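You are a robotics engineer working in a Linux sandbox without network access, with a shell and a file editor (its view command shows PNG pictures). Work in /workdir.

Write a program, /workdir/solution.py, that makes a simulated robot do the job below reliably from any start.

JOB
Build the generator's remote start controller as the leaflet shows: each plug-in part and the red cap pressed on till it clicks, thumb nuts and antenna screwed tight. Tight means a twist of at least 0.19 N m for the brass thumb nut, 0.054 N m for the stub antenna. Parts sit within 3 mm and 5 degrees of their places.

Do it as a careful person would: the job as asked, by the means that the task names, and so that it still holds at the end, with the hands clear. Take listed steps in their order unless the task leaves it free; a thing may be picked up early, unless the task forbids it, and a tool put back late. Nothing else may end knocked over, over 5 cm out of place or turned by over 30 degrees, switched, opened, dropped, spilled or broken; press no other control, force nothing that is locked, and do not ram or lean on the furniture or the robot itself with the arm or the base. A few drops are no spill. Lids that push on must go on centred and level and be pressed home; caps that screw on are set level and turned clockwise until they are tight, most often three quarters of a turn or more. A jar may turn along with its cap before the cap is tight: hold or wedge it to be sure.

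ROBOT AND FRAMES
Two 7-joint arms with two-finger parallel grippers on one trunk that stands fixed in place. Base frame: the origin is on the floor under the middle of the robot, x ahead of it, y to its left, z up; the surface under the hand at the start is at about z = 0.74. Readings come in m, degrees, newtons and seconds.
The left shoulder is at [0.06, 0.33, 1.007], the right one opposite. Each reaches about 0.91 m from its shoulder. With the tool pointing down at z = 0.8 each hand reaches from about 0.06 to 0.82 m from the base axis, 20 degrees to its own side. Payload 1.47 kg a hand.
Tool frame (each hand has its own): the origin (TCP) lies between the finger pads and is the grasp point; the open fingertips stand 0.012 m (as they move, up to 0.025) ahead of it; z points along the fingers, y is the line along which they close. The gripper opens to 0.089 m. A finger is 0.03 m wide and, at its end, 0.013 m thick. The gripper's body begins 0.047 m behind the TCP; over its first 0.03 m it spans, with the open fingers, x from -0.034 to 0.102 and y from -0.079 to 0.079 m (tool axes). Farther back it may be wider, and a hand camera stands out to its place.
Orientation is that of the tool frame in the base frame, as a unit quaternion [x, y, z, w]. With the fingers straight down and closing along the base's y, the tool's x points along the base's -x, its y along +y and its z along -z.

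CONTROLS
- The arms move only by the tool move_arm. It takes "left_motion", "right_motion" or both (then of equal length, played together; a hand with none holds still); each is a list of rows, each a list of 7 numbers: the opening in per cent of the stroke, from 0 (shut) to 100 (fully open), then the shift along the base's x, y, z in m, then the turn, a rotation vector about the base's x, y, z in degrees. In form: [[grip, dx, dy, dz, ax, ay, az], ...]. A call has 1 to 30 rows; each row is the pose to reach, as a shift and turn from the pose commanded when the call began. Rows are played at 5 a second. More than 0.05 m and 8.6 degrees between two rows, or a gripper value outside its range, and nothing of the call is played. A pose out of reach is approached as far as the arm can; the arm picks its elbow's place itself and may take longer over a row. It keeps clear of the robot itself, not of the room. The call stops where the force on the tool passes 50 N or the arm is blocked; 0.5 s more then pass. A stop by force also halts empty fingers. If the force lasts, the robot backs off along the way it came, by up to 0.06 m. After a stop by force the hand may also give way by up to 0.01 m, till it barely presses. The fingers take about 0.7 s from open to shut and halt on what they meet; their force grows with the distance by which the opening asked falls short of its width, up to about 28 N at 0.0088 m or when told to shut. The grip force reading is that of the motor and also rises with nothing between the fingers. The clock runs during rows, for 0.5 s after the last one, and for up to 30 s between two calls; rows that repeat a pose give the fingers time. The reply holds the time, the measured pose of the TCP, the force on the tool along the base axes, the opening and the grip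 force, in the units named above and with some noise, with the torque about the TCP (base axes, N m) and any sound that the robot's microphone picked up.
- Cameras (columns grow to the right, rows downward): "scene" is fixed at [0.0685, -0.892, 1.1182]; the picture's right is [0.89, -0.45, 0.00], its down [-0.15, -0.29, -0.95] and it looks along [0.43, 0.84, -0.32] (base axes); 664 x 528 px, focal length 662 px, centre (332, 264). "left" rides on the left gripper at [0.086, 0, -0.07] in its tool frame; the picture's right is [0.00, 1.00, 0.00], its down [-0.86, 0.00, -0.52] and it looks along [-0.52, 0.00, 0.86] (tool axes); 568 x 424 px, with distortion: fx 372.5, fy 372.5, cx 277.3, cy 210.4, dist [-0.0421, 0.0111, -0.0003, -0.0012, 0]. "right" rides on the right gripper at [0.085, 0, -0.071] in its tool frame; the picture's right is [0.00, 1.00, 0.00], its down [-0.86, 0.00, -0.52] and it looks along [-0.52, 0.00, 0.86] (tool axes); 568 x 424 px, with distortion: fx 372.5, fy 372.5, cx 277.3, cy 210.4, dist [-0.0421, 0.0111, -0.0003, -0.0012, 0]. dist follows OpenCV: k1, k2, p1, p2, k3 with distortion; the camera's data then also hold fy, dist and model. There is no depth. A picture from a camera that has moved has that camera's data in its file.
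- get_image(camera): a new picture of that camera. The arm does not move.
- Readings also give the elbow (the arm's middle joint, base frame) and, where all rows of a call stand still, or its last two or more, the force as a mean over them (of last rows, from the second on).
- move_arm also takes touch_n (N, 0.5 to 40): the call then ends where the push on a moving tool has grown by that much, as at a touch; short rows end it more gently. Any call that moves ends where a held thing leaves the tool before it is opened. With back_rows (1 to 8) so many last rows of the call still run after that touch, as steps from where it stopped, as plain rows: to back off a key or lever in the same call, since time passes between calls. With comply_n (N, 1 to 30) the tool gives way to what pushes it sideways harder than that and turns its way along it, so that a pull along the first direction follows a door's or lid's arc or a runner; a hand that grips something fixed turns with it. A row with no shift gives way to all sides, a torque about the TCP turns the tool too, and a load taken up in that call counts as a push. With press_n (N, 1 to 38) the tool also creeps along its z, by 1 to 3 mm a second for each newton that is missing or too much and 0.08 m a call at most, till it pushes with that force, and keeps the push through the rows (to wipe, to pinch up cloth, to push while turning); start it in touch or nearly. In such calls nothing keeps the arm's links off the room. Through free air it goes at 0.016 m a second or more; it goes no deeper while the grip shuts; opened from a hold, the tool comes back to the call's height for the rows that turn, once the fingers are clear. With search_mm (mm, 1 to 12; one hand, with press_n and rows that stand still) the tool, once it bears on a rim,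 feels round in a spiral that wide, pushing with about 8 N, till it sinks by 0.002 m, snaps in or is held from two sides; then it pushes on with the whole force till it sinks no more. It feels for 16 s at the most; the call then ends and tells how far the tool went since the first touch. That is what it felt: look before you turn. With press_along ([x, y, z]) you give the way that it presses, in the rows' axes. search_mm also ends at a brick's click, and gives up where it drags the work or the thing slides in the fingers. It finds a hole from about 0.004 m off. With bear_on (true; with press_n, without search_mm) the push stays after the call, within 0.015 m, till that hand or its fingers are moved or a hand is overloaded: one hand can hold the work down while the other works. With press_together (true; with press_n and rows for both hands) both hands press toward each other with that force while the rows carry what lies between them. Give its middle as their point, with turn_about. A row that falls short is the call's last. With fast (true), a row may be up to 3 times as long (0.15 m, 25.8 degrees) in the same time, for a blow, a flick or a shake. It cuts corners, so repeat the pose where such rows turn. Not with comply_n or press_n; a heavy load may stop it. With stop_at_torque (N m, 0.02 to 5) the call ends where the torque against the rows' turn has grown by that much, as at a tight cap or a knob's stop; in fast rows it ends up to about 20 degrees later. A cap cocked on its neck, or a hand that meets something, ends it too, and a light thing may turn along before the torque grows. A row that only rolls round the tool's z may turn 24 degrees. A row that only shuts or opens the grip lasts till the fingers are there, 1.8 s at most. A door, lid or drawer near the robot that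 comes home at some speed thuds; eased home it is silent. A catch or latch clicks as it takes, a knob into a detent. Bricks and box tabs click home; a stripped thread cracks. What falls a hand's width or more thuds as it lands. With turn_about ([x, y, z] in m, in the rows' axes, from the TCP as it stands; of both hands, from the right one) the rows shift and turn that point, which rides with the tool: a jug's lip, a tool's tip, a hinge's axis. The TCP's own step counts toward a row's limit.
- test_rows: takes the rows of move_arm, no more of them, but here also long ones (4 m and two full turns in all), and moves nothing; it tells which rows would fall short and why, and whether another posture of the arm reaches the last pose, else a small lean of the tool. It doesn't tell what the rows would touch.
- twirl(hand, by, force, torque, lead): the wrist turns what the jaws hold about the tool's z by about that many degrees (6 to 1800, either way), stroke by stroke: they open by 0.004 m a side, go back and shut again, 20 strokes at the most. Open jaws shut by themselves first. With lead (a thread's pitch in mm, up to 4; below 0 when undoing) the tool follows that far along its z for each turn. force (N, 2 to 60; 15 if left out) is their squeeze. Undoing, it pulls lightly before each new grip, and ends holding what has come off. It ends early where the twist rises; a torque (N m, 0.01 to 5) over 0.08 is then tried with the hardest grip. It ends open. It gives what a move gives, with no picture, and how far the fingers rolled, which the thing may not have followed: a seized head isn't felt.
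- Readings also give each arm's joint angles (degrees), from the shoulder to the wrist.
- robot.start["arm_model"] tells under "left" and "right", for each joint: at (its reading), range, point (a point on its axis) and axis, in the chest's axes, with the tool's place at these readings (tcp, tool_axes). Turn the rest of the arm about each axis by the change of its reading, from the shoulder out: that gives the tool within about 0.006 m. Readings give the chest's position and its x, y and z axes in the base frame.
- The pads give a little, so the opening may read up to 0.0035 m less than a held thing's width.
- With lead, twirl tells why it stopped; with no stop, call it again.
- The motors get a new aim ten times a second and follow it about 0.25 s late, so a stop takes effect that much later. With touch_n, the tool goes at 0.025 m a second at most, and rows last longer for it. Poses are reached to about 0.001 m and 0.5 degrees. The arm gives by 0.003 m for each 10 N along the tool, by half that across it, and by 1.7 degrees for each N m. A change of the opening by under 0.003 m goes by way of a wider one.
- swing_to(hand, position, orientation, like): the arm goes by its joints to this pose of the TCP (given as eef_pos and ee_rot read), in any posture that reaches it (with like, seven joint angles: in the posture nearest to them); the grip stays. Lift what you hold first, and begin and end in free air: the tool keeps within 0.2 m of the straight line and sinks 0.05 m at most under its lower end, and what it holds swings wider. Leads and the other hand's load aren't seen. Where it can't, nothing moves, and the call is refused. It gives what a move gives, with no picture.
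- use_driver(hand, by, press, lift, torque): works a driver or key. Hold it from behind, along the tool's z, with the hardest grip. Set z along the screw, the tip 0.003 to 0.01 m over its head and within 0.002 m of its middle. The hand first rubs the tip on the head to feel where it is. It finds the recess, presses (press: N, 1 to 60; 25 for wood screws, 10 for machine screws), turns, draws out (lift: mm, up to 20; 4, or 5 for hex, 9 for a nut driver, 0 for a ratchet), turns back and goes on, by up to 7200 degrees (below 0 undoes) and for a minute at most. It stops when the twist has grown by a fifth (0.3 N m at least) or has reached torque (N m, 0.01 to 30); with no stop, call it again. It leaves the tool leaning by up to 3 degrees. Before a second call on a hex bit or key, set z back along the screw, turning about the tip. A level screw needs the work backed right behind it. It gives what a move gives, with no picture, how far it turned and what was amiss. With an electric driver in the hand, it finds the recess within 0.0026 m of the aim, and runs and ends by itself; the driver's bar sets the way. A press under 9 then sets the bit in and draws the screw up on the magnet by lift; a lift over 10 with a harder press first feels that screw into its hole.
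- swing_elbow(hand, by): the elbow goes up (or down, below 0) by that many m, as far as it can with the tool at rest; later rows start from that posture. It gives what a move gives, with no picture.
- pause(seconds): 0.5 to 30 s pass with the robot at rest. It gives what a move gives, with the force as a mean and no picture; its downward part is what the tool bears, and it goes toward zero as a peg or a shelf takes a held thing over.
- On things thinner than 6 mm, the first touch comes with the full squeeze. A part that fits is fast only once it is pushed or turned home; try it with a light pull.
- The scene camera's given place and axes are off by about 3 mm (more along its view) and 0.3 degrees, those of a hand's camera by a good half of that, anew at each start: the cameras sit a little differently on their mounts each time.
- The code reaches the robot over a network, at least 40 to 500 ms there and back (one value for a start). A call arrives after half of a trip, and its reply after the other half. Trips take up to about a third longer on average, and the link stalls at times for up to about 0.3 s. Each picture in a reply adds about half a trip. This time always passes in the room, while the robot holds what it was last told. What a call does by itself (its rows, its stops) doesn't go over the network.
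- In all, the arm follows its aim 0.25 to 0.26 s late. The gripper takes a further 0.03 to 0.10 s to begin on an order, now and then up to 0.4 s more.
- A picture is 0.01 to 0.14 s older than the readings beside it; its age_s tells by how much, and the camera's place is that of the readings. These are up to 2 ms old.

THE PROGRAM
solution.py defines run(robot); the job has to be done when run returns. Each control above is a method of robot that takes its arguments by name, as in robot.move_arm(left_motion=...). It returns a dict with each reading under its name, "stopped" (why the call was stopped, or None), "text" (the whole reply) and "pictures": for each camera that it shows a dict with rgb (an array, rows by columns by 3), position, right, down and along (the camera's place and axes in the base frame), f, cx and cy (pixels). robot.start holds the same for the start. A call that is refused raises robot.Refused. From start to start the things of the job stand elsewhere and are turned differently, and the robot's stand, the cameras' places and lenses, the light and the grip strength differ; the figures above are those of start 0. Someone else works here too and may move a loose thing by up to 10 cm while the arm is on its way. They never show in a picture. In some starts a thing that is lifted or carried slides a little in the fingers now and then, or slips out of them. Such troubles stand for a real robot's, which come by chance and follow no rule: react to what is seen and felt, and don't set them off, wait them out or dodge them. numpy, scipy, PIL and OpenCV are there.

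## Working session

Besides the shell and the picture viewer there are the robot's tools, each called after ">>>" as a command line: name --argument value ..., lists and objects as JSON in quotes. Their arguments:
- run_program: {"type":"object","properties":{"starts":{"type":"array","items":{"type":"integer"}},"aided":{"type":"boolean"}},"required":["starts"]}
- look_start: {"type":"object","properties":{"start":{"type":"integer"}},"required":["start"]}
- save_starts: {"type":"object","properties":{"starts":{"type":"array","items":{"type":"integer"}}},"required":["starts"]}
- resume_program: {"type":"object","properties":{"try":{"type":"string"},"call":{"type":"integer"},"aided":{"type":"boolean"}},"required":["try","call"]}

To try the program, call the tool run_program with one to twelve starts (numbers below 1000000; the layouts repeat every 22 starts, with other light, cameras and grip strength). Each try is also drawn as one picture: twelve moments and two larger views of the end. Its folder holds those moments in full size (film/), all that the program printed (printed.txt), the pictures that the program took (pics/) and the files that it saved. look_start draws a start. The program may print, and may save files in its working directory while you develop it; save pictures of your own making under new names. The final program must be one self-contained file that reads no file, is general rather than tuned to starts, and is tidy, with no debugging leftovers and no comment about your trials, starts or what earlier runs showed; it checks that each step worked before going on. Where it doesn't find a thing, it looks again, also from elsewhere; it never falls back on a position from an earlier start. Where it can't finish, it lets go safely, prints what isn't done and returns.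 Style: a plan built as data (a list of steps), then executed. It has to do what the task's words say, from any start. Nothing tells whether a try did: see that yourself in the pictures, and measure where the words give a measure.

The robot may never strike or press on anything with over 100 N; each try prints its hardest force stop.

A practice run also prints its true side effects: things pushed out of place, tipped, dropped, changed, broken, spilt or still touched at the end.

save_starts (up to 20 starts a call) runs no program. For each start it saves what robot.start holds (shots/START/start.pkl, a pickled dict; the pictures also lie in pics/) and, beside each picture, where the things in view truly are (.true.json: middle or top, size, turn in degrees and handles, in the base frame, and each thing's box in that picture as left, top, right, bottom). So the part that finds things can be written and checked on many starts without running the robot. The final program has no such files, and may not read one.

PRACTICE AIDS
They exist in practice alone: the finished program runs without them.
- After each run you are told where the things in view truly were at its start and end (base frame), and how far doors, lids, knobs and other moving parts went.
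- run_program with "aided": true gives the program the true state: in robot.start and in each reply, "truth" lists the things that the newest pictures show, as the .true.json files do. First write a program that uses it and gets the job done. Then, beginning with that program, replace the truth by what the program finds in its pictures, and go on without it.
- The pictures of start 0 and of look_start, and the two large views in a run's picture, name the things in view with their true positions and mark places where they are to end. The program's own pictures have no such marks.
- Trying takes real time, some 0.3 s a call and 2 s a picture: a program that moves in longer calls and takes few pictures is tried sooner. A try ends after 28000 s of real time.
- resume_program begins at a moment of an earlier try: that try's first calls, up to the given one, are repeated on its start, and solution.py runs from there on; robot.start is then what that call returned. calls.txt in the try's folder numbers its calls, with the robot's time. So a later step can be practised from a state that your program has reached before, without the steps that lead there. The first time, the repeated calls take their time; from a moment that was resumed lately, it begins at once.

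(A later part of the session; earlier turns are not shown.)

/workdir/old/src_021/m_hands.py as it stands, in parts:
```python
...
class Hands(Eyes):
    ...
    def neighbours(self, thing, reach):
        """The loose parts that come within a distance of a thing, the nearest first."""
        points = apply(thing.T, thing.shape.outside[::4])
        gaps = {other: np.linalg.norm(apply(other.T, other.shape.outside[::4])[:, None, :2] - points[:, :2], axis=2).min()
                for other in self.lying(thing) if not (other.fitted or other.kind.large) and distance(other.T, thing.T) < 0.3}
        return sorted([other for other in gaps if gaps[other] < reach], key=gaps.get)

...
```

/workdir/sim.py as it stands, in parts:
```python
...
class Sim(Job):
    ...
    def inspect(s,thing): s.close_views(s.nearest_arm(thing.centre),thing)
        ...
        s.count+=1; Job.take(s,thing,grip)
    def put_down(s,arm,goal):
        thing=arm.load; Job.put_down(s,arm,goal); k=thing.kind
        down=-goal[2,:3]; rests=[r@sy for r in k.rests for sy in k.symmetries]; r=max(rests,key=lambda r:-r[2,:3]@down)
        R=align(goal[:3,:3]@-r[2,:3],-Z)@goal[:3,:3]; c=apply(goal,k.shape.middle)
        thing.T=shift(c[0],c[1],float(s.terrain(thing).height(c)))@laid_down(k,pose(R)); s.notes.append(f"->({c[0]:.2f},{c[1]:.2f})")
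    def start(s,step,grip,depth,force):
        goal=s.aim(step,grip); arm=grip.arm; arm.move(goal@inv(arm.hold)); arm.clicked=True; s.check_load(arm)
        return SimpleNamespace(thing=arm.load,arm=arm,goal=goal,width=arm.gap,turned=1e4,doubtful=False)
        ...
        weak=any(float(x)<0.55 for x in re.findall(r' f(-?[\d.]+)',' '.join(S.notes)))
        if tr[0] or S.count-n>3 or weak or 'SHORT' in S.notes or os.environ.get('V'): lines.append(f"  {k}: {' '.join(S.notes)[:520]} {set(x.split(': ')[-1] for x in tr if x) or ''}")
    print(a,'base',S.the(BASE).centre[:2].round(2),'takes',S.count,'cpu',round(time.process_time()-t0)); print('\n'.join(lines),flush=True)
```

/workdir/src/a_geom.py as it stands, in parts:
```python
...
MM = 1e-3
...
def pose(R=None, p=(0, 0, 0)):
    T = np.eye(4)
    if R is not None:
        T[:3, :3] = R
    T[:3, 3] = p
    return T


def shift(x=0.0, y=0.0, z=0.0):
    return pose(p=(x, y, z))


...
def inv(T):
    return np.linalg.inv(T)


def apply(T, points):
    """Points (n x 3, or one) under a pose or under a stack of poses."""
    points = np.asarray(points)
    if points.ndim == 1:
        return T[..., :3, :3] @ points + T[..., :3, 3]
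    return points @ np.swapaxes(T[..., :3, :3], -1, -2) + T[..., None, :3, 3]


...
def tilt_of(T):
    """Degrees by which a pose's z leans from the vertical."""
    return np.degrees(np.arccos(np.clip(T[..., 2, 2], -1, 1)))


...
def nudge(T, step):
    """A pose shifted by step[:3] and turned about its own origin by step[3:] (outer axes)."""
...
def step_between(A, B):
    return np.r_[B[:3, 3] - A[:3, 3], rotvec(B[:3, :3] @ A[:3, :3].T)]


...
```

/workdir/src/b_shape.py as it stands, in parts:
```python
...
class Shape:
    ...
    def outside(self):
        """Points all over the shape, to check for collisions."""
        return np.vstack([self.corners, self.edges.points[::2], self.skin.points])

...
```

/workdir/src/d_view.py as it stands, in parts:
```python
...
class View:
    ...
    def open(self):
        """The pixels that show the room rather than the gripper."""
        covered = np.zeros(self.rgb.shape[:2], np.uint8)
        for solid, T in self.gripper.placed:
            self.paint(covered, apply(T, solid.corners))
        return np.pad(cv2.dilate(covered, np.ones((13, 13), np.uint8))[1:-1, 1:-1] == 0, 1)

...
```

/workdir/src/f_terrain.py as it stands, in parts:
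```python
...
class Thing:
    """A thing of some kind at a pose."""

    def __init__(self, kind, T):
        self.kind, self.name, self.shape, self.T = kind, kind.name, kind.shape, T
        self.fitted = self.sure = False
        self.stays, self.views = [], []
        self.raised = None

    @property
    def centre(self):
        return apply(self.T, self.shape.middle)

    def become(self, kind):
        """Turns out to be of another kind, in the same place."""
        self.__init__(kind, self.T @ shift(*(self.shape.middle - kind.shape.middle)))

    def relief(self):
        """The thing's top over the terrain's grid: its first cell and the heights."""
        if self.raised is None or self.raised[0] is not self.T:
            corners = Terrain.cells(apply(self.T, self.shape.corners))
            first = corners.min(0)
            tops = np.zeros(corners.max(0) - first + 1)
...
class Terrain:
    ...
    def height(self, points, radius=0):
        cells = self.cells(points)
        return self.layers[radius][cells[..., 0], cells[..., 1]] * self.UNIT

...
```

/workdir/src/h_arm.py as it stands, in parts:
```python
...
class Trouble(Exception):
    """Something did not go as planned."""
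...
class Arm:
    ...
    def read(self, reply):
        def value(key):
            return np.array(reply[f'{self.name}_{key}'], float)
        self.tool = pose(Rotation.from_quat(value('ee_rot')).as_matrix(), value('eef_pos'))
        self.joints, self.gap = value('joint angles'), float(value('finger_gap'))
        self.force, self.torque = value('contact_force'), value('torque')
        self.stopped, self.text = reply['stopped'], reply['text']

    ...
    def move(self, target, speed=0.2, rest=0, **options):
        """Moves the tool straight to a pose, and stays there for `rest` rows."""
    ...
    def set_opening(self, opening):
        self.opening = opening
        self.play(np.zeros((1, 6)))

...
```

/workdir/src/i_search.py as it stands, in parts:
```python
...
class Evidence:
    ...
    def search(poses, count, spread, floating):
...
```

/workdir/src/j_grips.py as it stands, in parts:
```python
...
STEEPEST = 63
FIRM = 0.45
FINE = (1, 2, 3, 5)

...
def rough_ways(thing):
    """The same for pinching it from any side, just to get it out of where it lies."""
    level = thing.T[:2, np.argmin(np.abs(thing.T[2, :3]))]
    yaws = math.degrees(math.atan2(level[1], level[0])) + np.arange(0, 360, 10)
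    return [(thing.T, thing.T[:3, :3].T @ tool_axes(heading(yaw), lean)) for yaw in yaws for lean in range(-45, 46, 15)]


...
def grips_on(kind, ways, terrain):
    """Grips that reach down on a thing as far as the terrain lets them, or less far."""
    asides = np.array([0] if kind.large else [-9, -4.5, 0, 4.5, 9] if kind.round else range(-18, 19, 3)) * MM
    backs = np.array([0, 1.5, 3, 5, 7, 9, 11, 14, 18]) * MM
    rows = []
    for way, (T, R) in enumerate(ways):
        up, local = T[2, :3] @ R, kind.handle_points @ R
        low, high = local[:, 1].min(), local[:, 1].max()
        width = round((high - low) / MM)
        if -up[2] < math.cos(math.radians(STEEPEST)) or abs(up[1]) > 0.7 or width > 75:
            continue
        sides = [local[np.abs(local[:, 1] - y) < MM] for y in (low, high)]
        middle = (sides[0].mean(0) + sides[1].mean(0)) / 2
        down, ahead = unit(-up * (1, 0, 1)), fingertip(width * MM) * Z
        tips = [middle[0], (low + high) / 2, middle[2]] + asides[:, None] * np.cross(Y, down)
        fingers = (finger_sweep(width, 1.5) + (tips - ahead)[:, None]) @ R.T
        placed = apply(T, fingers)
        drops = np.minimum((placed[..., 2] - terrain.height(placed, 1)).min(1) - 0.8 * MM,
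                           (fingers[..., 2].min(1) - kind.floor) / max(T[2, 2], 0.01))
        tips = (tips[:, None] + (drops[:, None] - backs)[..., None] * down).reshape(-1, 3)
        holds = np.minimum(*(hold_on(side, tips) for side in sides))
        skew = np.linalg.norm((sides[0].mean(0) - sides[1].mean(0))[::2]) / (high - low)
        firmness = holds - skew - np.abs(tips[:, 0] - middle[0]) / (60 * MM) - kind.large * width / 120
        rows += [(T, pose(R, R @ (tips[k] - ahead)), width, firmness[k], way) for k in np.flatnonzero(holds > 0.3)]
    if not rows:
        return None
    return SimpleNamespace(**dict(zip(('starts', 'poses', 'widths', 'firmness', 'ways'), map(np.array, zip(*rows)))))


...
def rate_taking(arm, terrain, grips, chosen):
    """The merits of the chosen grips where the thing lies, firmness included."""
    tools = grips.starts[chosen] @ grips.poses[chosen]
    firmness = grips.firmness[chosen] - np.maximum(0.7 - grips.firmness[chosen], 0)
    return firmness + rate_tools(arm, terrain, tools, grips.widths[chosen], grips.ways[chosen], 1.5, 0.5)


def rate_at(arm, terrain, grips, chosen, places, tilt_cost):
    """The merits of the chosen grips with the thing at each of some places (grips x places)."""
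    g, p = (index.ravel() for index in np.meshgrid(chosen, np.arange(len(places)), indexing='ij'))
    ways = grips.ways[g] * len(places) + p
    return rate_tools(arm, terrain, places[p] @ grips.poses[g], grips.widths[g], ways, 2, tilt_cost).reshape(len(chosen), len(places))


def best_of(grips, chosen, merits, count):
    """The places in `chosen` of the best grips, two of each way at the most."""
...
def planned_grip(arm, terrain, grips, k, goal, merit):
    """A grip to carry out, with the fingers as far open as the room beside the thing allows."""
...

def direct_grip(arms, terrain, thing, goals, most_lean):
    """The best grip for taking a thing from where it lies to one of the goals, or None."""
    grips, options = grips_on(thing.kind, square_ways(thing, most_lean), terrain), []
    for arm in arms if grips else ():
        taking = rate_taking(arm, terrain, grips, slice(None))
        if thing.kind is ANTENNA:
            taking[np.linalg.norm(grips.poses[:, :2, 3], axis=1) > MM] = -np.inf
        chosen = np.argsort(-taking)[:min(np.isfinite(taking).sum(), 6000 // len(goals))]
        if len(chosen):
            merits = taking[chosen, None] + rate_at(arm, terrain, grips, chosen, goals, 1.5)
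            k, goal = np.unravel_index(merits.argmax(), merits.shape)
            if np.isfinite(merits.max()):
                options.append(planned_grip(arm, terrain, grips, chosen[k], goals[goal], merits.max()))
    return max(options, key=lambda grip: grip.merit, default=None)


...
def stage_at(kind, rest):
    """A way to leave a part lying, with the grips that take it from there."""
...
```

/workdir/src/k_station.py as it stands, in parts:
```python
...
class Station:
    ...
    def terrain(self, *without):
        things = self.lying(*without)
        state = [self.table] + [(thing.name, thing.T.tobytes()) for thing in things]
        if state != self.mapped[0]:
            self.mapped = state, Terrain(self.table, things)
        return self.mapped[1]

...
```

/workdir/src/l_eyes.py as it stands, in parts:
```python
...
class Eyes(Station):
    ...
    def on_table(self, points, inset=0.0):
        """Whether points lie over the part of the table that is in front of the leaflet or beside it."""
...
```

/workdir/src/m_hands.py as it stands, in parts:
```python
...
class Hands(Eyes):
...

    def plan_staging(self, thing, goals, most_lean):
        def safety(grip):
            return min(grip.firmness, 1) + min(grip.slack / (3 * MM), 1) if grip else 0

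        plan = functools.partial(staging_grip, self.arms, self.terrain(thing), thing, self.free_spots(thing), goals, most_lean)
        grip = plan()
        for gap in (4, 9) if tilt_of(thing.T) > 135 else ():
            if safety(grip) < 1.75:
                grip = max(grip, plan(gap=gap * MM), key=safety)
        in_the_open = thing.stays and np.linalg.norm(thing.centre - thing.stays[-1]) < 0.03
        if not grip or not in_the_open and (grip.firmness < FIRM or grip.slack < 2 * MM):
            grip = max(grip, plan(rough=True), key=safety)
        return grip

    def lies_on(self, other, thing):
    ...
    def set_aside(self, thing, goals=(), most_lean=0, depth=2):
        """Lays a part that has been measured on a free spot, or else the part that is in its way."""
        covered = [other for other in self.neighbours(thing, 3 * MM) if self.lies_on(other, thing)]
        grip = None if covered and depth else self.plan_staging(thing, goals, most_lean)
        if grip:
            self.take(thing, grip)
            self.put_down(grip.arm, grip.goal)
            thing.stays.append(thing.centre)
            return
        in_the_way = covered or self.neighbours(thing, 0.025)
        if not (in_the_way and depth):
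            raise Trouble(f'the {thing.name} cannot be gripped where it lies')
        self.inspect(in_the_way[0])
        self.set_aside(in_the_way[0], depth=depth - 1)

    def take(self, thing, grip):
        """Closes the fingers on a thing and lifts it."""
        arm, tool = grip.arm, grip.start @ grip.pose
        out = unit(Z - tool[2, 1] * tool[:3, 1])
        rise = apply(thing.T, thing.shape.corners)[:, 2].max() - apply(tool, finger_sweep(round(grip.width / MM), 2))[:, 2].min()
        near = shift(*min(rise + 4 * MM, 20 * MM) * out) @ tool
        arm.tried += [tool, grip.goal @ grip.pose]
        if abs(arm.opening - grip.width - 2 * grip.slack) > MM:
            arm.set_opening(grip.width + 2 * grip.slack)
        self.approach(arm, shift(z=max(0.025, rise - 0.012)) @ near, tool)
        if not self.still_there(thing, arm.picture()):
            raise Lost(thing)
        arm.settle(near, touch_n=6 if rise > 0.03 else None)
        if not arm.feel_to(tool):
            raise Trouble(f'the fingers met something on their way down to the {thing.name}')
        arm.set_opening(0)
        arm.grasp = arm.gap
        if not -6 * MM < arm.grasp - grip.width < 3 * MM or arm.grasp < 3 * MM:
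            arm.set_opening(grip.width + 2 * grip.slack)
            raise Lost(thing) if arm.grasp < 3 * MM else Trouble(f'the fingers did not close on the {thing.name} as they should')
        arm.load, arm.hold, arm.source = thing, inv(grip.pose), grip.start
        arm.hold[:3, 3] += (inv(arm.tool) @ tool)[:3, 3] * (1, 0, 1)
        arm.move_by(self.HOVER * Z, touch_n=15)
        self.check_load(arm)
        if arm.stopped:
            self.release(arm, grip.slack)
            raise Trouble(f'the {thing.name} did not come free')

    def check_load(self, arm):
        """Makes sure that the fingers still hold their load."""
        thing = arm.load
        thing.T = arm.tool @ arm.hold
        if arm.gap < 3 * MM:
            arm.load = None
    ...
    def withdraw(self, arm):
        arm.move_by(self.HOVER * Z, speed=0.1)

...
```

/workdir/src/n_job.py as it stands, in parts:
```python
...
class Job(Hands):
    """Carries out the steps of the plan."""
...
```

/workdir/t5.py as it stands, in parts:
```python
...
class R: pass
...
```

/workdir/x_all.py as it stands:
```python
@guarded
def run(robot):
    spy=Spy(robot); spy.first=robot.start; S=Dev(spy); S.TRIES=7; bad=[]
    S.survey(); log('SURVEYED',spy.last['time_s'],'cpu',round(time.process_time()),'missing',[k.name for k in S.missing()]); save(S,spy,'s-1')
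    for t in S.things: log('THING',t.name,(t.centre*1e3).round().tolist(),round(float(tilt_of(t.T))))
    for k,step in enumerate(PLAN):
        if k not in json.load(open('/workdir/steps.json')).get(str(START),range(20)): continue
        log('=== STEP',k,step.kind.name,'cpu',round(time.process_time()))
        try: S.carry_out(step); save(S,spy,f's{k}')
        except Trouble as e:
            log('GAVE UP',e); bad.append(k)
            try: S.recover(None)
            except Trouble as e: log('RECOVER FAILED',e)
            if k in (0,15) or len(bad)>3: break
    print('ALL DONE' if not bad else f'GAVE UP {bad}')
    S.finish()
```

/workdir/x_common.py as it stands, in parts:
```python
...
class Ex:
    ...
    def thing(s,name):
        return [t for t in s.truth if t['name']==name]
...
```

```bash
cd /workdir; python3 - <<'E'
def sub(f,a,b):
    s=open(f).read(); assert s.count(a)==1,(f,a,s.count(a)); open(f,'w').write(s.replace(a,b))
J='src/j_grips.py'
sub(J,'''        firmness = holds - skew - np.abs(tips[:, 0] - middle[0]) / (60 * MM) - kind.large * width / 120
        rows += [(T, pose(R, R @ (tips[k] - ahead)), width, firmness[k], way) for k in np.flatnonzero(holds > 0.3)]''',
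'''        cornered = not kind.round and np.abs(R[:, 1]).max() < 0.99
        firmness = holds - skew - np.abs(tips[:, 0] - middle[0]) / (60 * MM) - kind.large * width / 120 - 0.6 * cornered
        rows += [(T, pose(R, R @ (tips[k] - ahead)), width, firmness[k], way) for k in np.flatnonzero(holds > 0.18)]''')
open(J,'a').write('''

def sliding_grip(arms, terrain, thing, on_table):
    """The best pinch for sliding a part a little along the table to where it can be gripped firmly, or None."""
    stage, pinches = stage_at(thing.kind, thing.T), grips_on(thing.kind, rough_ways(thing), terrain)
    if not (stage.grips and pinches):
        return None
    here, offsets = shift(*thing.centre[:2], terrain.table), np.arange(-30, 31, 6) * MM
    steps = np.array([(x, y, 0, 0, 0, math.radians(yaw)) for x in offsets for y in offsets for yaw in (0, -25, 25, -50, 50)])
    paths = np.stack([nudge(here, share * steps) for share in (0.25, 0.5, 0.75, 1)], 1)
    outlines = apply((paths @ stage.T).reshape(-1, 4, 4), thing.shape.outside[::3]).reshape(len(steps), -1, 3)
    clear = (terrain.height(outlines).max(1) < terrain.table + 0.5 * MM) & on_table(paths[:, -1, :3, 3], 0.02)
    firm = np.flatnonzero((stage.grips.firmness > 0.7) & (np.round(tilt_of(stage.grips.poses)) % 15 == 0))
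    firm = firm[best_of(stage.grips, firm, stage.taking[firm], 30)]
    if not (clear.any() and len(firm)):
        return None
    paths, steps, options = paths[clear], steps[clear], []
    worths = np.max([stage.grips.firmness[firm, None] + rate_at(arm, terrain, stage.tools, firm, paths[:, -1], 0.5) for arm in arms], (0, 1))
    worths -= np.linalg.norm(steps[:, :2], axis=1) / 0.06 + np.abs(steps[:, 5]) / 2
    for arm in arms:
        taking = rate_taking(arm, terrain, pinches, slice(None))
        first = best_of(pinches, np.arange(len(taking)), taking, 12)
        for k in np.argsort(-worths)[:min(np.isfinite(worths).sum(), 20) if len(first) else 0]:
            places = shift(z=MM) @ paths[k] @ inv(here) @ thing.T
            merits = taking[first] + rate_at(arm, terrain, pinches, first, places, 0.5).min(1) + worths[k]
            if np.isfinite(merits.max()):
                options.append(planned_grip(arm, terrain, pinches, first[merits.argmax()], places[-1], merits.max()))
    return max(options, key=lambda grip: grip.merit, default=None)
''')
H='src/m_hands.py'
sub(H,'''    def plan_staging(self, thing, goals, most_lean):
        def safety(grip):
            return min(grip.firmness, 1) + min(grip.slack / (3 * MM), 1) if grip else 0

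        plan''','''    def plan_staging(self, thing, goals, most_lean):
        """The safest grip for laying a part on a free spot, or None."""
        plan''')
sub(H,'''        in_the_open = thing.stays and np.linalg.norm(thing.centre - thing.stays[-1]) < 0.03
        if not grip or not in_the_open and (grip.firmness < FIRM or grip.slack < 2 * MM):
            grip = max(grip, plan(rough=True), key=safety)
        return grip
''','''        if not grip or not thing.laid_out and safety(grip) < SAFE:
            grip = max(grip, plan(rough=True), key=safety)
        return grip

    def plan_sliding(self, thing):
        """A pinch for sliding a part out of a tight place on the table, or None."""
        flat = apply(thing.T, thing.shape.corners)[:, 2].min() < self.table + 1.5 * MM
        if flat and not thing.laid_out and thing.slides < 3:
            return sliding_grip(self.arms, self.terrain(thing), thing, self.on_table)
        return None
''')
sub(H,'''        if grip:
            self.take(thing, grip)
            self.put_down(grip.arm, grip.goal)
            thing.stays.append(thing.centre)
            return
        in_the_way = covered or self.neighbours(thing, 0.025)
        if not (in_the_way and depth):
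            raise Trouble(f'the {thing.name} cannot be gripped where it lies')
        self.inspect(in_the_way[0])
        self.set_aside(in_the_way[0], depth=depth - 1)

    def take(self, thing, grip):
        """Closes the fingers on a thing and lifts it."""
''','''        pinch = None if covered or safety(grip) >= SAFE else self.plan_sliding(thing)
        in_the_way = covered or self.neighbours(thing, 0.025)
        if pinch:
            self.slide(thing, pinch)
        elif grip:
            self.take(thing, grip)
            self.put_down(grip.arm, grip.goal)
            thing.stays.append(thing.centre)
        elif in_the_way and depth:
            self.inspect(in_the_way[0])
            self.set_aside(in_the_way[0], depth=depth - 1)
        else:
            raise Trouble(f'the {thing.name} cannot be gripped where it lies')

    def close_on(self, thing, grip):
        """Closes the fingers on a thing."""
''')
sub(H,'''        arm.set_opening(0)
        arm.grasp = arm.gap
''','''        arm.set_opening(0)
        arm.grasp = arm.gap

    def slide(self, thing, grip):
        """Pinches a part and slides it along the table."""
        arm = grip.arm
        self.close_on(thing, grip)
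        thing.slides += 1
        arm.move(grip.goal @ grip.pose, speed=0.025, touch_n=12)
        thing.T = shift(z=-MM) @ arm.tool @ inv(grip.pose)
        arm.set_opening(max(arm.gap, grip.width) + 4 * MM)
        self.withdraw(arm)

    def take(self, thing, grip):
        """Grips a thing and lifts it."""
        arm, tool = grip.arm, grip.start @ grip.pose
        self.close_on(thing, grip)
''')
sub(J,'''FIRM = 0.45
''','''FIRM, SAFE = 0.45, 1.6
''')
sub(J,'''def direct_grip(''','''def safety(grip):
    """How safe a grip is, by its firmness and the room for the fingers (2 at best)."""
    return min(grip.firmness, 1) + min(grip.slack / (2.2 * MM), 1) if grip else -1


def direct_grip(''')
T='src/f_terrain.py'
sub(T,"        self.stays, self.views = [], []\n","        self.stays, self.slides, self.views = [], 0, []\n")
sub(T,'''    def become(''','''    @property
    def laid_out(self):
        """Whether it lies on the free spot where it was last put."""
        return bool(self.stays) and np.linalg.norm(self.centre - self.stays[-1]) < 0.03

    def become(''')
s=open('sim.py').read()
s=s.replace("    def put_down(s,arm,goal):","""    def slide(s,thing,grip):
        grip.arm.between=grip.width; d=step_between(thing.T@shift(*thing.shape.middle),grip.goal@shift(*thing.shape.middle))
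        s.notes.append(f"SLIDE {grip.arm.name[0]}{180-tilt_of(grip.start@grip.pose):.0f} w{grip.width*1e3:.0f} F{grip.firmness:.1f} s{grip.slack*1e3:.0f} by {d[0]*1e3:.0f},{d[1]*1e3:.0f},{d[5]*57.3:.0f}"); Job.slide(s,thing,grip)
    def travel(s,*a):
        try: Job.travel(s,*a)
        except Trouble as e: s.notes.append('TRAVEL:'+str(e)[-12:]+str([x.tool[:3,3].round(2).tolist() for x in s.arms])); raise
    def put_down(s,arm,goal):""").replace("or 'SHORT' in S.notes","or re.search('SHORT|SLIDE|TRAVEL',' '.join(S.notes))")
open('sim.py','w').write(s)
E
(timeout 560 python3 sim.py 17 15 > v/s1.txt 2>&1 &  timeout 560 python3 sim.py 16 19 > v/s2.txt 2>&1; wait); cat v/s1.txt v/s2.txt | cut -c1-330 | head -c 5000
```

```text
17 base [0.35 0.  ] takes 19 cpu 136
  3: SLIDE r30 w42 F-0.6 s3 by -18,12,0 fus87:l52/35 w29 f0.8 s6 
  18: TRAVEL:no clear way[[0.34, -0.15, 0.84], [0.27, -0.54, 1.04]] TRAVEL:no clear way[[0.34, -0.15, 0.84], [0.27, -0.54, 1.04]] TRAVEL:no clear way[[0.34, -0.15, 0.84], [0.27, -0.54, 1.04]] TRAVEL:no clear way[[0.34, -0.15, 0.84], [0.27, -0.54, 1.04]] TRAVEL:no clear way[[0.34, -0.15, 0.84], [0.27, -0.54, 1.04]] TRAVEL:no clea
  19: TRAVEL:no clear way[[0.34, -0.15, 0.84], [0.27, -0.54, 1.04]] TRAVEL:no clear way[[0.34, -0.15, 0.84], [0.27, -0.54, 1.04]] TRAVEL:no clear way[[0.34, -0.15, 0.84], [0.27, -0.54, 1.04]] TRAVEL:no clear way[[0.34, -0.15, 0.84], [0.27, -0.54, 1.04]] TRAVEL:no clear way[[0.34, -0.15, 0.84], [0.27, -0.54, 1.04]] TRAVEL:no clea
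15 base [ 0.55 -0.05] takes 24 cpu 91
  3: SLIDE r15 w33 F0.3 s6 by 0,0,-25 fus87:r47/40 w29 f0.7 s6 
  6: SLIDE l0 w29 F0.8 s2 by -6,-0,-50 fus87:r32/55 w29 f1.0 s6 
16 base [0.5  0.05] takes 24 cpu 186
  3: SLIDE r0 w33 F0.0 s3 by 18,-18,0 fus87:r37/50 w29 f0.6 s6 
  4: SLIDE r0 w29 F0.6 s2 by -6,-0,50 fus87:l37/50 w29 f0.8 s6 
  10: mod178:l0/0 w36 f1.2 s2 ->(0.52,0.34) mod180:l60/41 w36 f0.4 s6 ->(0.52,0.34) mod79:l34/45 w36 f1.6 s6 ->(0.46,0.34) mod0:l0/0 w26 f1.6 s6 
  18: TRAVEL:no clear way[[0.49, -0.1, 0.83], [0.27, -0.54, 1.04]] TRAVEL:no clear way[[0.49, -0.1, 0.83], [0.27, -0.54, 1.04]] TRAVEL:no clear way[[0.49, -0.1, 0.83], [0.27, -0.54, 1.04]] TRAVEL:no clear way[[0.49, -0.1, 0.83], [0.27, -0.54, 1.04]] TRAVEL:no clear way[[0.49, -0.1, 0.83], [0.27, -0.54, 1.04]] TRAVEL:no clear way
  19: TRAVEL:no clear way[[0.49, -0.1, 0.83], [0.27, -0.54, 1.04]] TRAVEL:no clear way[[0.49, -0.1, 0.83], [0.27, -0.54, 1.04]] TRAVEL:no clear way[[0.49, -0.1, 0.83], [0.27, -0.54, 1.04]] TRAVEL:no clear way[[0.49, -0.1, 0.83], [0.27, -0.54, 1.04]] TRAVEL:no clear way[[0.49, -0.1, 0.83], [0.27, -0.54, 1.04]] TRAVEL:no clear way
19 base [ 0.54 -0.  ] takes 24 cpu 105
  4: SLIDE l0 w33 F0.3 s6 by -6,0,-25 fus87:r42/45 w29 f0.7 s5 
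  18: TRAVEL:no clear way[[0.54, -0.15, 0.84], [0.27, -0.54, 1.04]] TRAVEL:no clear way[[0.54, -0.15, 0.84], [0.27, -0.54, 1.04]] TRAVEL:no clear way[[0.54, -0.15, 0.84], [0.27, -0.54, 1.04]] TRAVEL:no clear way[[0.54, -0.15, 0.84], [0.27, -0.54, 1.04]] TRAVEL:no clear way[[0.54, -0.15, 0.84], [0.27, -0.54, 1.04]] TRAVEL:no clea
  19: TRAVEL:no clear way[[0.54, -0.15, 0.84], [0.27, -0.54, 1.04]] TRAVEL:no clear way[[0.54, -0.15, 0.84], [0.27, -0.54, 1.04]] TRAVEL:no clear way[[0.54, -0.15, 0.84], [0.27, -0.54, 1.04]] TRAVEL:no clear way[[0.54, -0.15, 0.84], [0.27, -0.54, 1.04]] TRAVEL:no clear way[[0.54, -0.15, 0.84], [0.27, -0.54, 1.04]] TRAVEL:no clea
```

```bash
cd /workdir; ls; wc -l src/*.py x_dev.py x_all.py sim.py; cat mk.sh; free -m
```

```text
__pycache__
ba.py
cal.pkl
colours.pkl
crop.py
crops.py
dat.py
dev.py
dims0.pkl
dims1.pkl
fake.py
fix.pkl
fix2.pkl
fix3.pkl
hold_rows.pkl
hold_rows0.pkl
hold_rows1.pkl
insp.py
insp_res.pkl
lg.sh
mem.txt
mk.sh
mont.py
old
om.py
parts.pkl
pics
runs
shots
sim.py
solution.py
src
st.sh
start0
states
steps.json
t1.py
t10.py
t11.py
t12.py
t13.py
t14.py
t15.py
t16.py
t17.py
t18.py
t19.py
t2.py
t20.py
t21.py
t22.py
t23.py
t24.out
t24.py
t25.py
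t26.py
t27.py
t28.py
t29.py
t3.py
t30.py
t4.py
t5.py
t6.py
t7.py
t8.py
t9.py
t_kin.py
v
x_all.py
x_cal.py
x_common.py
x_data.py
x_dev.py
x_geo.py
x_geo2.py
x_survey.py
x_survey2.py
x_t1.py
x_t2.py
x_t3.py
x_t4.py
x_t5.py
x_t6.py
x_t7.py
x_t8.py
   111 src/a_geom.py
   199 src/b_shape.py
   154 src/c_models.py
   209 src/d_view.py
    70 src/e_kinds.py
    80 src/f_terrain.py
    65 src/g_kin.py
   138 src/h_arm.py
   362 src/i_search.py
   261 src/j_grips.py
   101 src/k_station.py
   206 src/l_eyes.py
   171 src/m_hands.py
   322 src/n_job.py
   159 x_dev.py
    16 x_all.py
    69 sim.py
  2693 total
#!/bin/bash
cd /workdir
( echo "import os; os.environ['OMP_NUM_THREADS']=os.environ['OPENBLAS_NUM_THREADS']='1'"; cat src/[a-y]_*.py x_dev.py "$@" ) > solution.py
python3 -m py_compile solution.py && wc -l solution.py
               total        used        free      shared  buff/cache   available
Mem:            3987         321        3574          13         325        3665
Swap:              0           0           0
```

```bash
cd /workdir; cat src/h_arm.py src/g_kin.py
```

```text
# ---------------------------------------------------------------- an arm

STROKE = 88.9 * MM


class Trouble(Exception):
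    """Something did not go as planned."""


class Refusal(Trouble):
    """The robot would not carry out a call."""


class Arm:
    """One arm with its gripper and camera."""

    def __init__(self, robot, name):
        start = robot.start
        self.robot, self.name, self.side = robot, name, 1 if name == 'left' else -1
        self.kinematics = Kinematics(start['arm_model'][name], pose(np.array(start['chest axes']).T, start['chest position']))
        self.camera = Camera()
        self.read(start)
        self.first_view = self.view(start)
        self.mount = inv(self.tool) @ self.first_view.stated
        self.opening = self.gap
        self.load = self.hold = self.source = self.grasp = None
        self.clicked, self.tried = False, []

    def read(self, reply):
        def value(key):
            return np.array(reply[f'{self.name}_{key}'], float)
        self.tool = pose(Rotation.from_quat(value('ee_rot')).as_matrix(), value('eef_pos'))
        self.joints, self.gap = value('joint angles'), float(value('finger_gap'))
        self.force, self.torque = value('contact_force'), value('torque')
        self.stopped, self.text = reply['stopped'], reply['text']

    def call(self, control, **arguments):
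        try:
            reply = getattr(self.robot, control)(**arguments)
        except self.robot.Refused as refusal:
            raise Refusal(f'{control} was refused: {refusal}') from None
        self.clicked |= bool(re.search('heard:.*(snap|click)', reply['text']))
        if control != 'get_image':
            self.read(reply)
        return reply

    def play(self, steps, openings=None, **options):
        """Plays steps (shifts and turns from where the tool stands) as the rows of one call."""
        steps = np.asarray(steps, float)
        grips = np.clip(100 * np.broadcast_to(self.opening if openings is None else openings, len(steps)) / STROKE, 0, 100)
        rows = np.c_[grips, steps[:, :3], np.degrees(steps[:, 3:])].tolist()
        self.call('move_arm', **{f'{self.name}_motion': rows}, **{key: value for key, value in options.items() if value})

    def move(self, target, speed=0.2, rest=0, **options):
        """Moves the tool straight to a pose, and stays there for `rest` rows."""
        while True:
            step = step_between(self.tool, target)
            count = max(1, math.ceil(np.linalg.norm(step[:3]) / (0.2 * speed)), math.ceil(math.degrees(np.linalg.norm(step[3:])) / 8))
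            shares = np.minimum(np.arange(1, count + rest + 1) / count, 1)
            self.play(shares[:30, None] * step, **options)
            if len(shares) <= 30 or self.stopped:
                return

    def settle(self, target, speed=0.1, **options):
        """Moves to a pose, and corrects what the arm misses it by."""
        for _ in range(3):
            self.move(target, speed, **options)
            if self.stopped or np.linalg.norm(self.force) > 6 or distance(self.tool, target) < 0.7 * MM and angle_between(self.tool, target) < 0.4:
                return

    def feel_to(self, target):
        """Moves slowly to a pose; tells whether it got there before it met something."""
        self.move(target, speed=0.025, touch_n=5)
        return not self.stopped or distance(self.tool, target) < 2.5 * MM

    def press(self, force, yaws=(0,) * 5, **options):
        """Pushes the tool straight down with a force while it turns by some angles, then lets the arm relax where it has got to."""
        self.play(spins(yaws), press_n=force, press_along=[0, 0, -1], **options)
        with contextlib.suppress(Refusal):
            self.swing(self.tool, self.joints)

    def twirl(self, degrees, torque, **options):
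        """Turns what is between the fingers clockwise; tells by how many degrees, and whether the twist rose to the torque."""
        self.call('twirl', hand=self.name, by=int(degrees), force=15, torque=torque, **options)
        rolled = re.search(r'rolled: *(-?[\d.]+)', self.text)
        return float(rolled[1]) if rolled else 0.0, 'rose to the torque' in self.text

    def move_by(self, offset, **options):
        self.move(shift(*offset) @ self.tool, **options)

    def set_opening(self, opening):
        self.opening = opening
        self.play(np.zeros((1, 6)))

    def swing(self, target, joints):
        self.call('swing_to', hand=self.name, position=target[:3, 3].tolist(),
                  orientation=Rotation.from_matrix(target[:3, :3]).as_quat().tolist(), like=joints.tolist())

    def view(self, reply):
        gripper = fingers_shape(round(self.gap / MM)).solids + knuckles(self.gap / MM)
        return View(reply['pictures'][self.name], self.camera, Hull([(solid, self.tool) for solid in gripper]))

    def picture(self):
        reply = self.call('get_image', camera=self.name)
        self.tool = View(reply['pictures'][self.name], self.camera).stated @ inv(self.mount)
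        return self.view(reply)

    def looking(self, point, reach, elevation, azimuth):
        """The tool's pose at which the camera looks at a point from `reach` away."""
        along = heading(azimuth) * math.cos(math.radians(elevation)) - Z * math.sin(math.radians(elevation))
        right = heading(azimuth + 90)
        return pose(np.array([right, np.cross(along, right), along]).T, point - reach * along) @ inv(self.mount)

    def spine(self, joints):
        """Points around the forearm and the wrist in each posture."""
        _, points, _ = self.kinematics.forward(joints)
        shares = np.linspace(0, 1, 9)[:, None]
        spine = np.concatenate([points[:, None, a] * (1 - shares) + points[:, None, b] * shares for a, b in ((3, 4), (4, 6))], 1)
        return (spine[:, :, None] + 0.05 * np.array([X, -X, Y, -Y, -Z])).reshape(len(joints), -1, 3)

    def room(self, terrain, joints):
        """The clearance of the arm, the gripper and its load in each posture."""
        tools = self.kinematics.forward(joints)[0]
        parts = [self.spine(joints), apply(tools, gripper_outline(round(self.gap / MM)))]
        if self.load:
            parts.append(apply(tools @ self.hold, self.load.shape.outside[::3]))
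        return terrain.room(np.concatenate(parts, 1))

    def ease(self, terrain, tools):
        """How well the arm reaches each pose and the space above it (0 at best; minus infinity: not at all)."""
        joints, reached = self.kinematics.inverse(tools)
        above, lifted = self.kinematics.inverse(shift(z=0.06) @ tools, joints, rounds=10)
        low, high = self.kinematics.limits.T
        margin = np.min([np.minimum(q - low, high - q)[:, 1:].min(1) for q in (joints, above)], 0)
        spine = self.spine(joints)
        clear = (terrain.room(spine) > 8 * MM) & (np.min(self.side * spine[..., 1], 1) > -0.3) & (self.side * tools[:, 1, 3] > -0.3)
        return np.where(reached & lifted & clear, np.minimum(margin - 25, 0) / 25, -np.inf)
# ---------------------------------------------------------------- arm kinematics

class Kinematics:
    """One arm's forward and inverse kinematics, for many poses at once (joints in degrees)."""

    def __init__(self, model, chest):
        self.zero = np.array(model['at'], float)
        self.limits = np.array(model['range'], float)
        self.points = apply(chest, np.array(model['point'], float))
        self.axes = unit(np.array(model['axis'], float)) @ chest[:3, :3].T
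        tool_axes = Rotation.from_matrix(np.array(model['tool_axes'], float).T).as_matrix()
        self.tool = chest @ pose(tool_axes, model['tcp'])
        self.shoulder = self.points[0]
        self.cross = np.array([np.cross(np.eye(3), a) for a in self.axes])

    def forward(self, joints):
        """Tool poses, and the points and directions of the joints' axes."""
        angles = np.radians(joints - self.zero)
        T = np.tile(np.eye(4), (len(joints), 1, 1))
        points, axes = np.empty((2, len(joints), 7, 3))
        for i, K in enumerate(self.cross):
            points[:, i] = apply(T, self.points[i])
            axes[:, i] = T[:, :3, :3] @ self.axes[i]
            a = angles[:, i, None, None]
            link = np.tile(np.eye(4), (len(joints), 1, 1))
            link[:, :3, :3] += np.sin(a) * K + (1 - np.cos(a)) * (K @ K)
            link[:, :3, 3] = self.points[i] - link[:, :3, :3] @ self.points[i]
            T = T @ link
        return T @ self.tool, points, axes

    def seeds(self, targets):
        """Elbow-up postures that point the arm at the targets."""
        wrist = targets[:, :3, 3] - 0.25 * targets[:, :3, 2] - self.shoulder
        joints = np.tile([0.0, 30, 0, 100, 0, 50, 0], (len(targets), 1))
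        joints[:, 0] = np.degrees(np.arctan2(wrist[:, 1], wrist[:, 0])) * np.sign(self.axes[0, 2])
        T, _, axes = self.forward(joints)
        sine = np.einsum('ni,ni->n', np.cross(T[:, :3, 1], targets[:, :3, 1]), axes[:, 6])
        cosine = np.einsum('ni,ni->n', T[:, :3, 1], targets[:, :3, 1])
        joints[:, 6] = np.degrees(np.arctan2(sine, cosine))
        return joints

    def inverse(self, targets, start=None, rounds=40):
        """Postures for a stack of tool poses, and whether each pose is reached."""
        joints = self.seeds(targets) if start is None else np.array(np.broadcast_to(start, (len(targets), 7)), float)
        low, high = self.limits[:, 0] + 6, self.limits[:, 1] - 6
        low[[1, 3]] = -45, 36
        weight = np.array([1, 1, 0.5, 1, 1, 1, 1.0])
        for k in range(rounds):
            T, points, axes = self.forward(joints)
            spin = Rotation.from_matrix(targets[:, :3, :3] @ T[:, :3, :3].transpose(0, 2, 1)).as_rotvec()
            error = np.hstack([targets[:, :3, 3] - T[:, :3, 3], 0.25 * spin])
            J = np.concatenate([np.cross(axes, T[:, None, :3, 3] - points), 0.25 * axes], 2).transpose(0, 2, 1) * weight
            pull = np.zeros_like(joints)
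            if start is None and k < rounds - 10:
                pull[:, 2] = 0.5 * np.radians(35 - joints[:, 2])
            error_left = error - np.einsum('nij,nj->ni', J, pull)
            gram = J @ J.transpose(0, 2, 1) + 2e-4 * np.eye(6)
            step = (pull + np.einsum('nji,nj->ni', J, np.linalg.solve(gram, error_left[..., None])[..., 0])) * weight
            step *= np.minimum(1, 0.4 / np.maximum(np.abs(step).max(1, keepdims=True), 1e-9))
            joints += np.degrees(step)
            joints[:, :6] = np.clip(joints[:, :6], low[:6], high[:6])
        if start is None:
            joints[:, 6] = (joints[:, 6] + 180) % 360 - 180
        return joints, (np.linalg.norm(error, axis=1) < 1e-3) & (np.abs(joints[:, 6]) < high[6])
```

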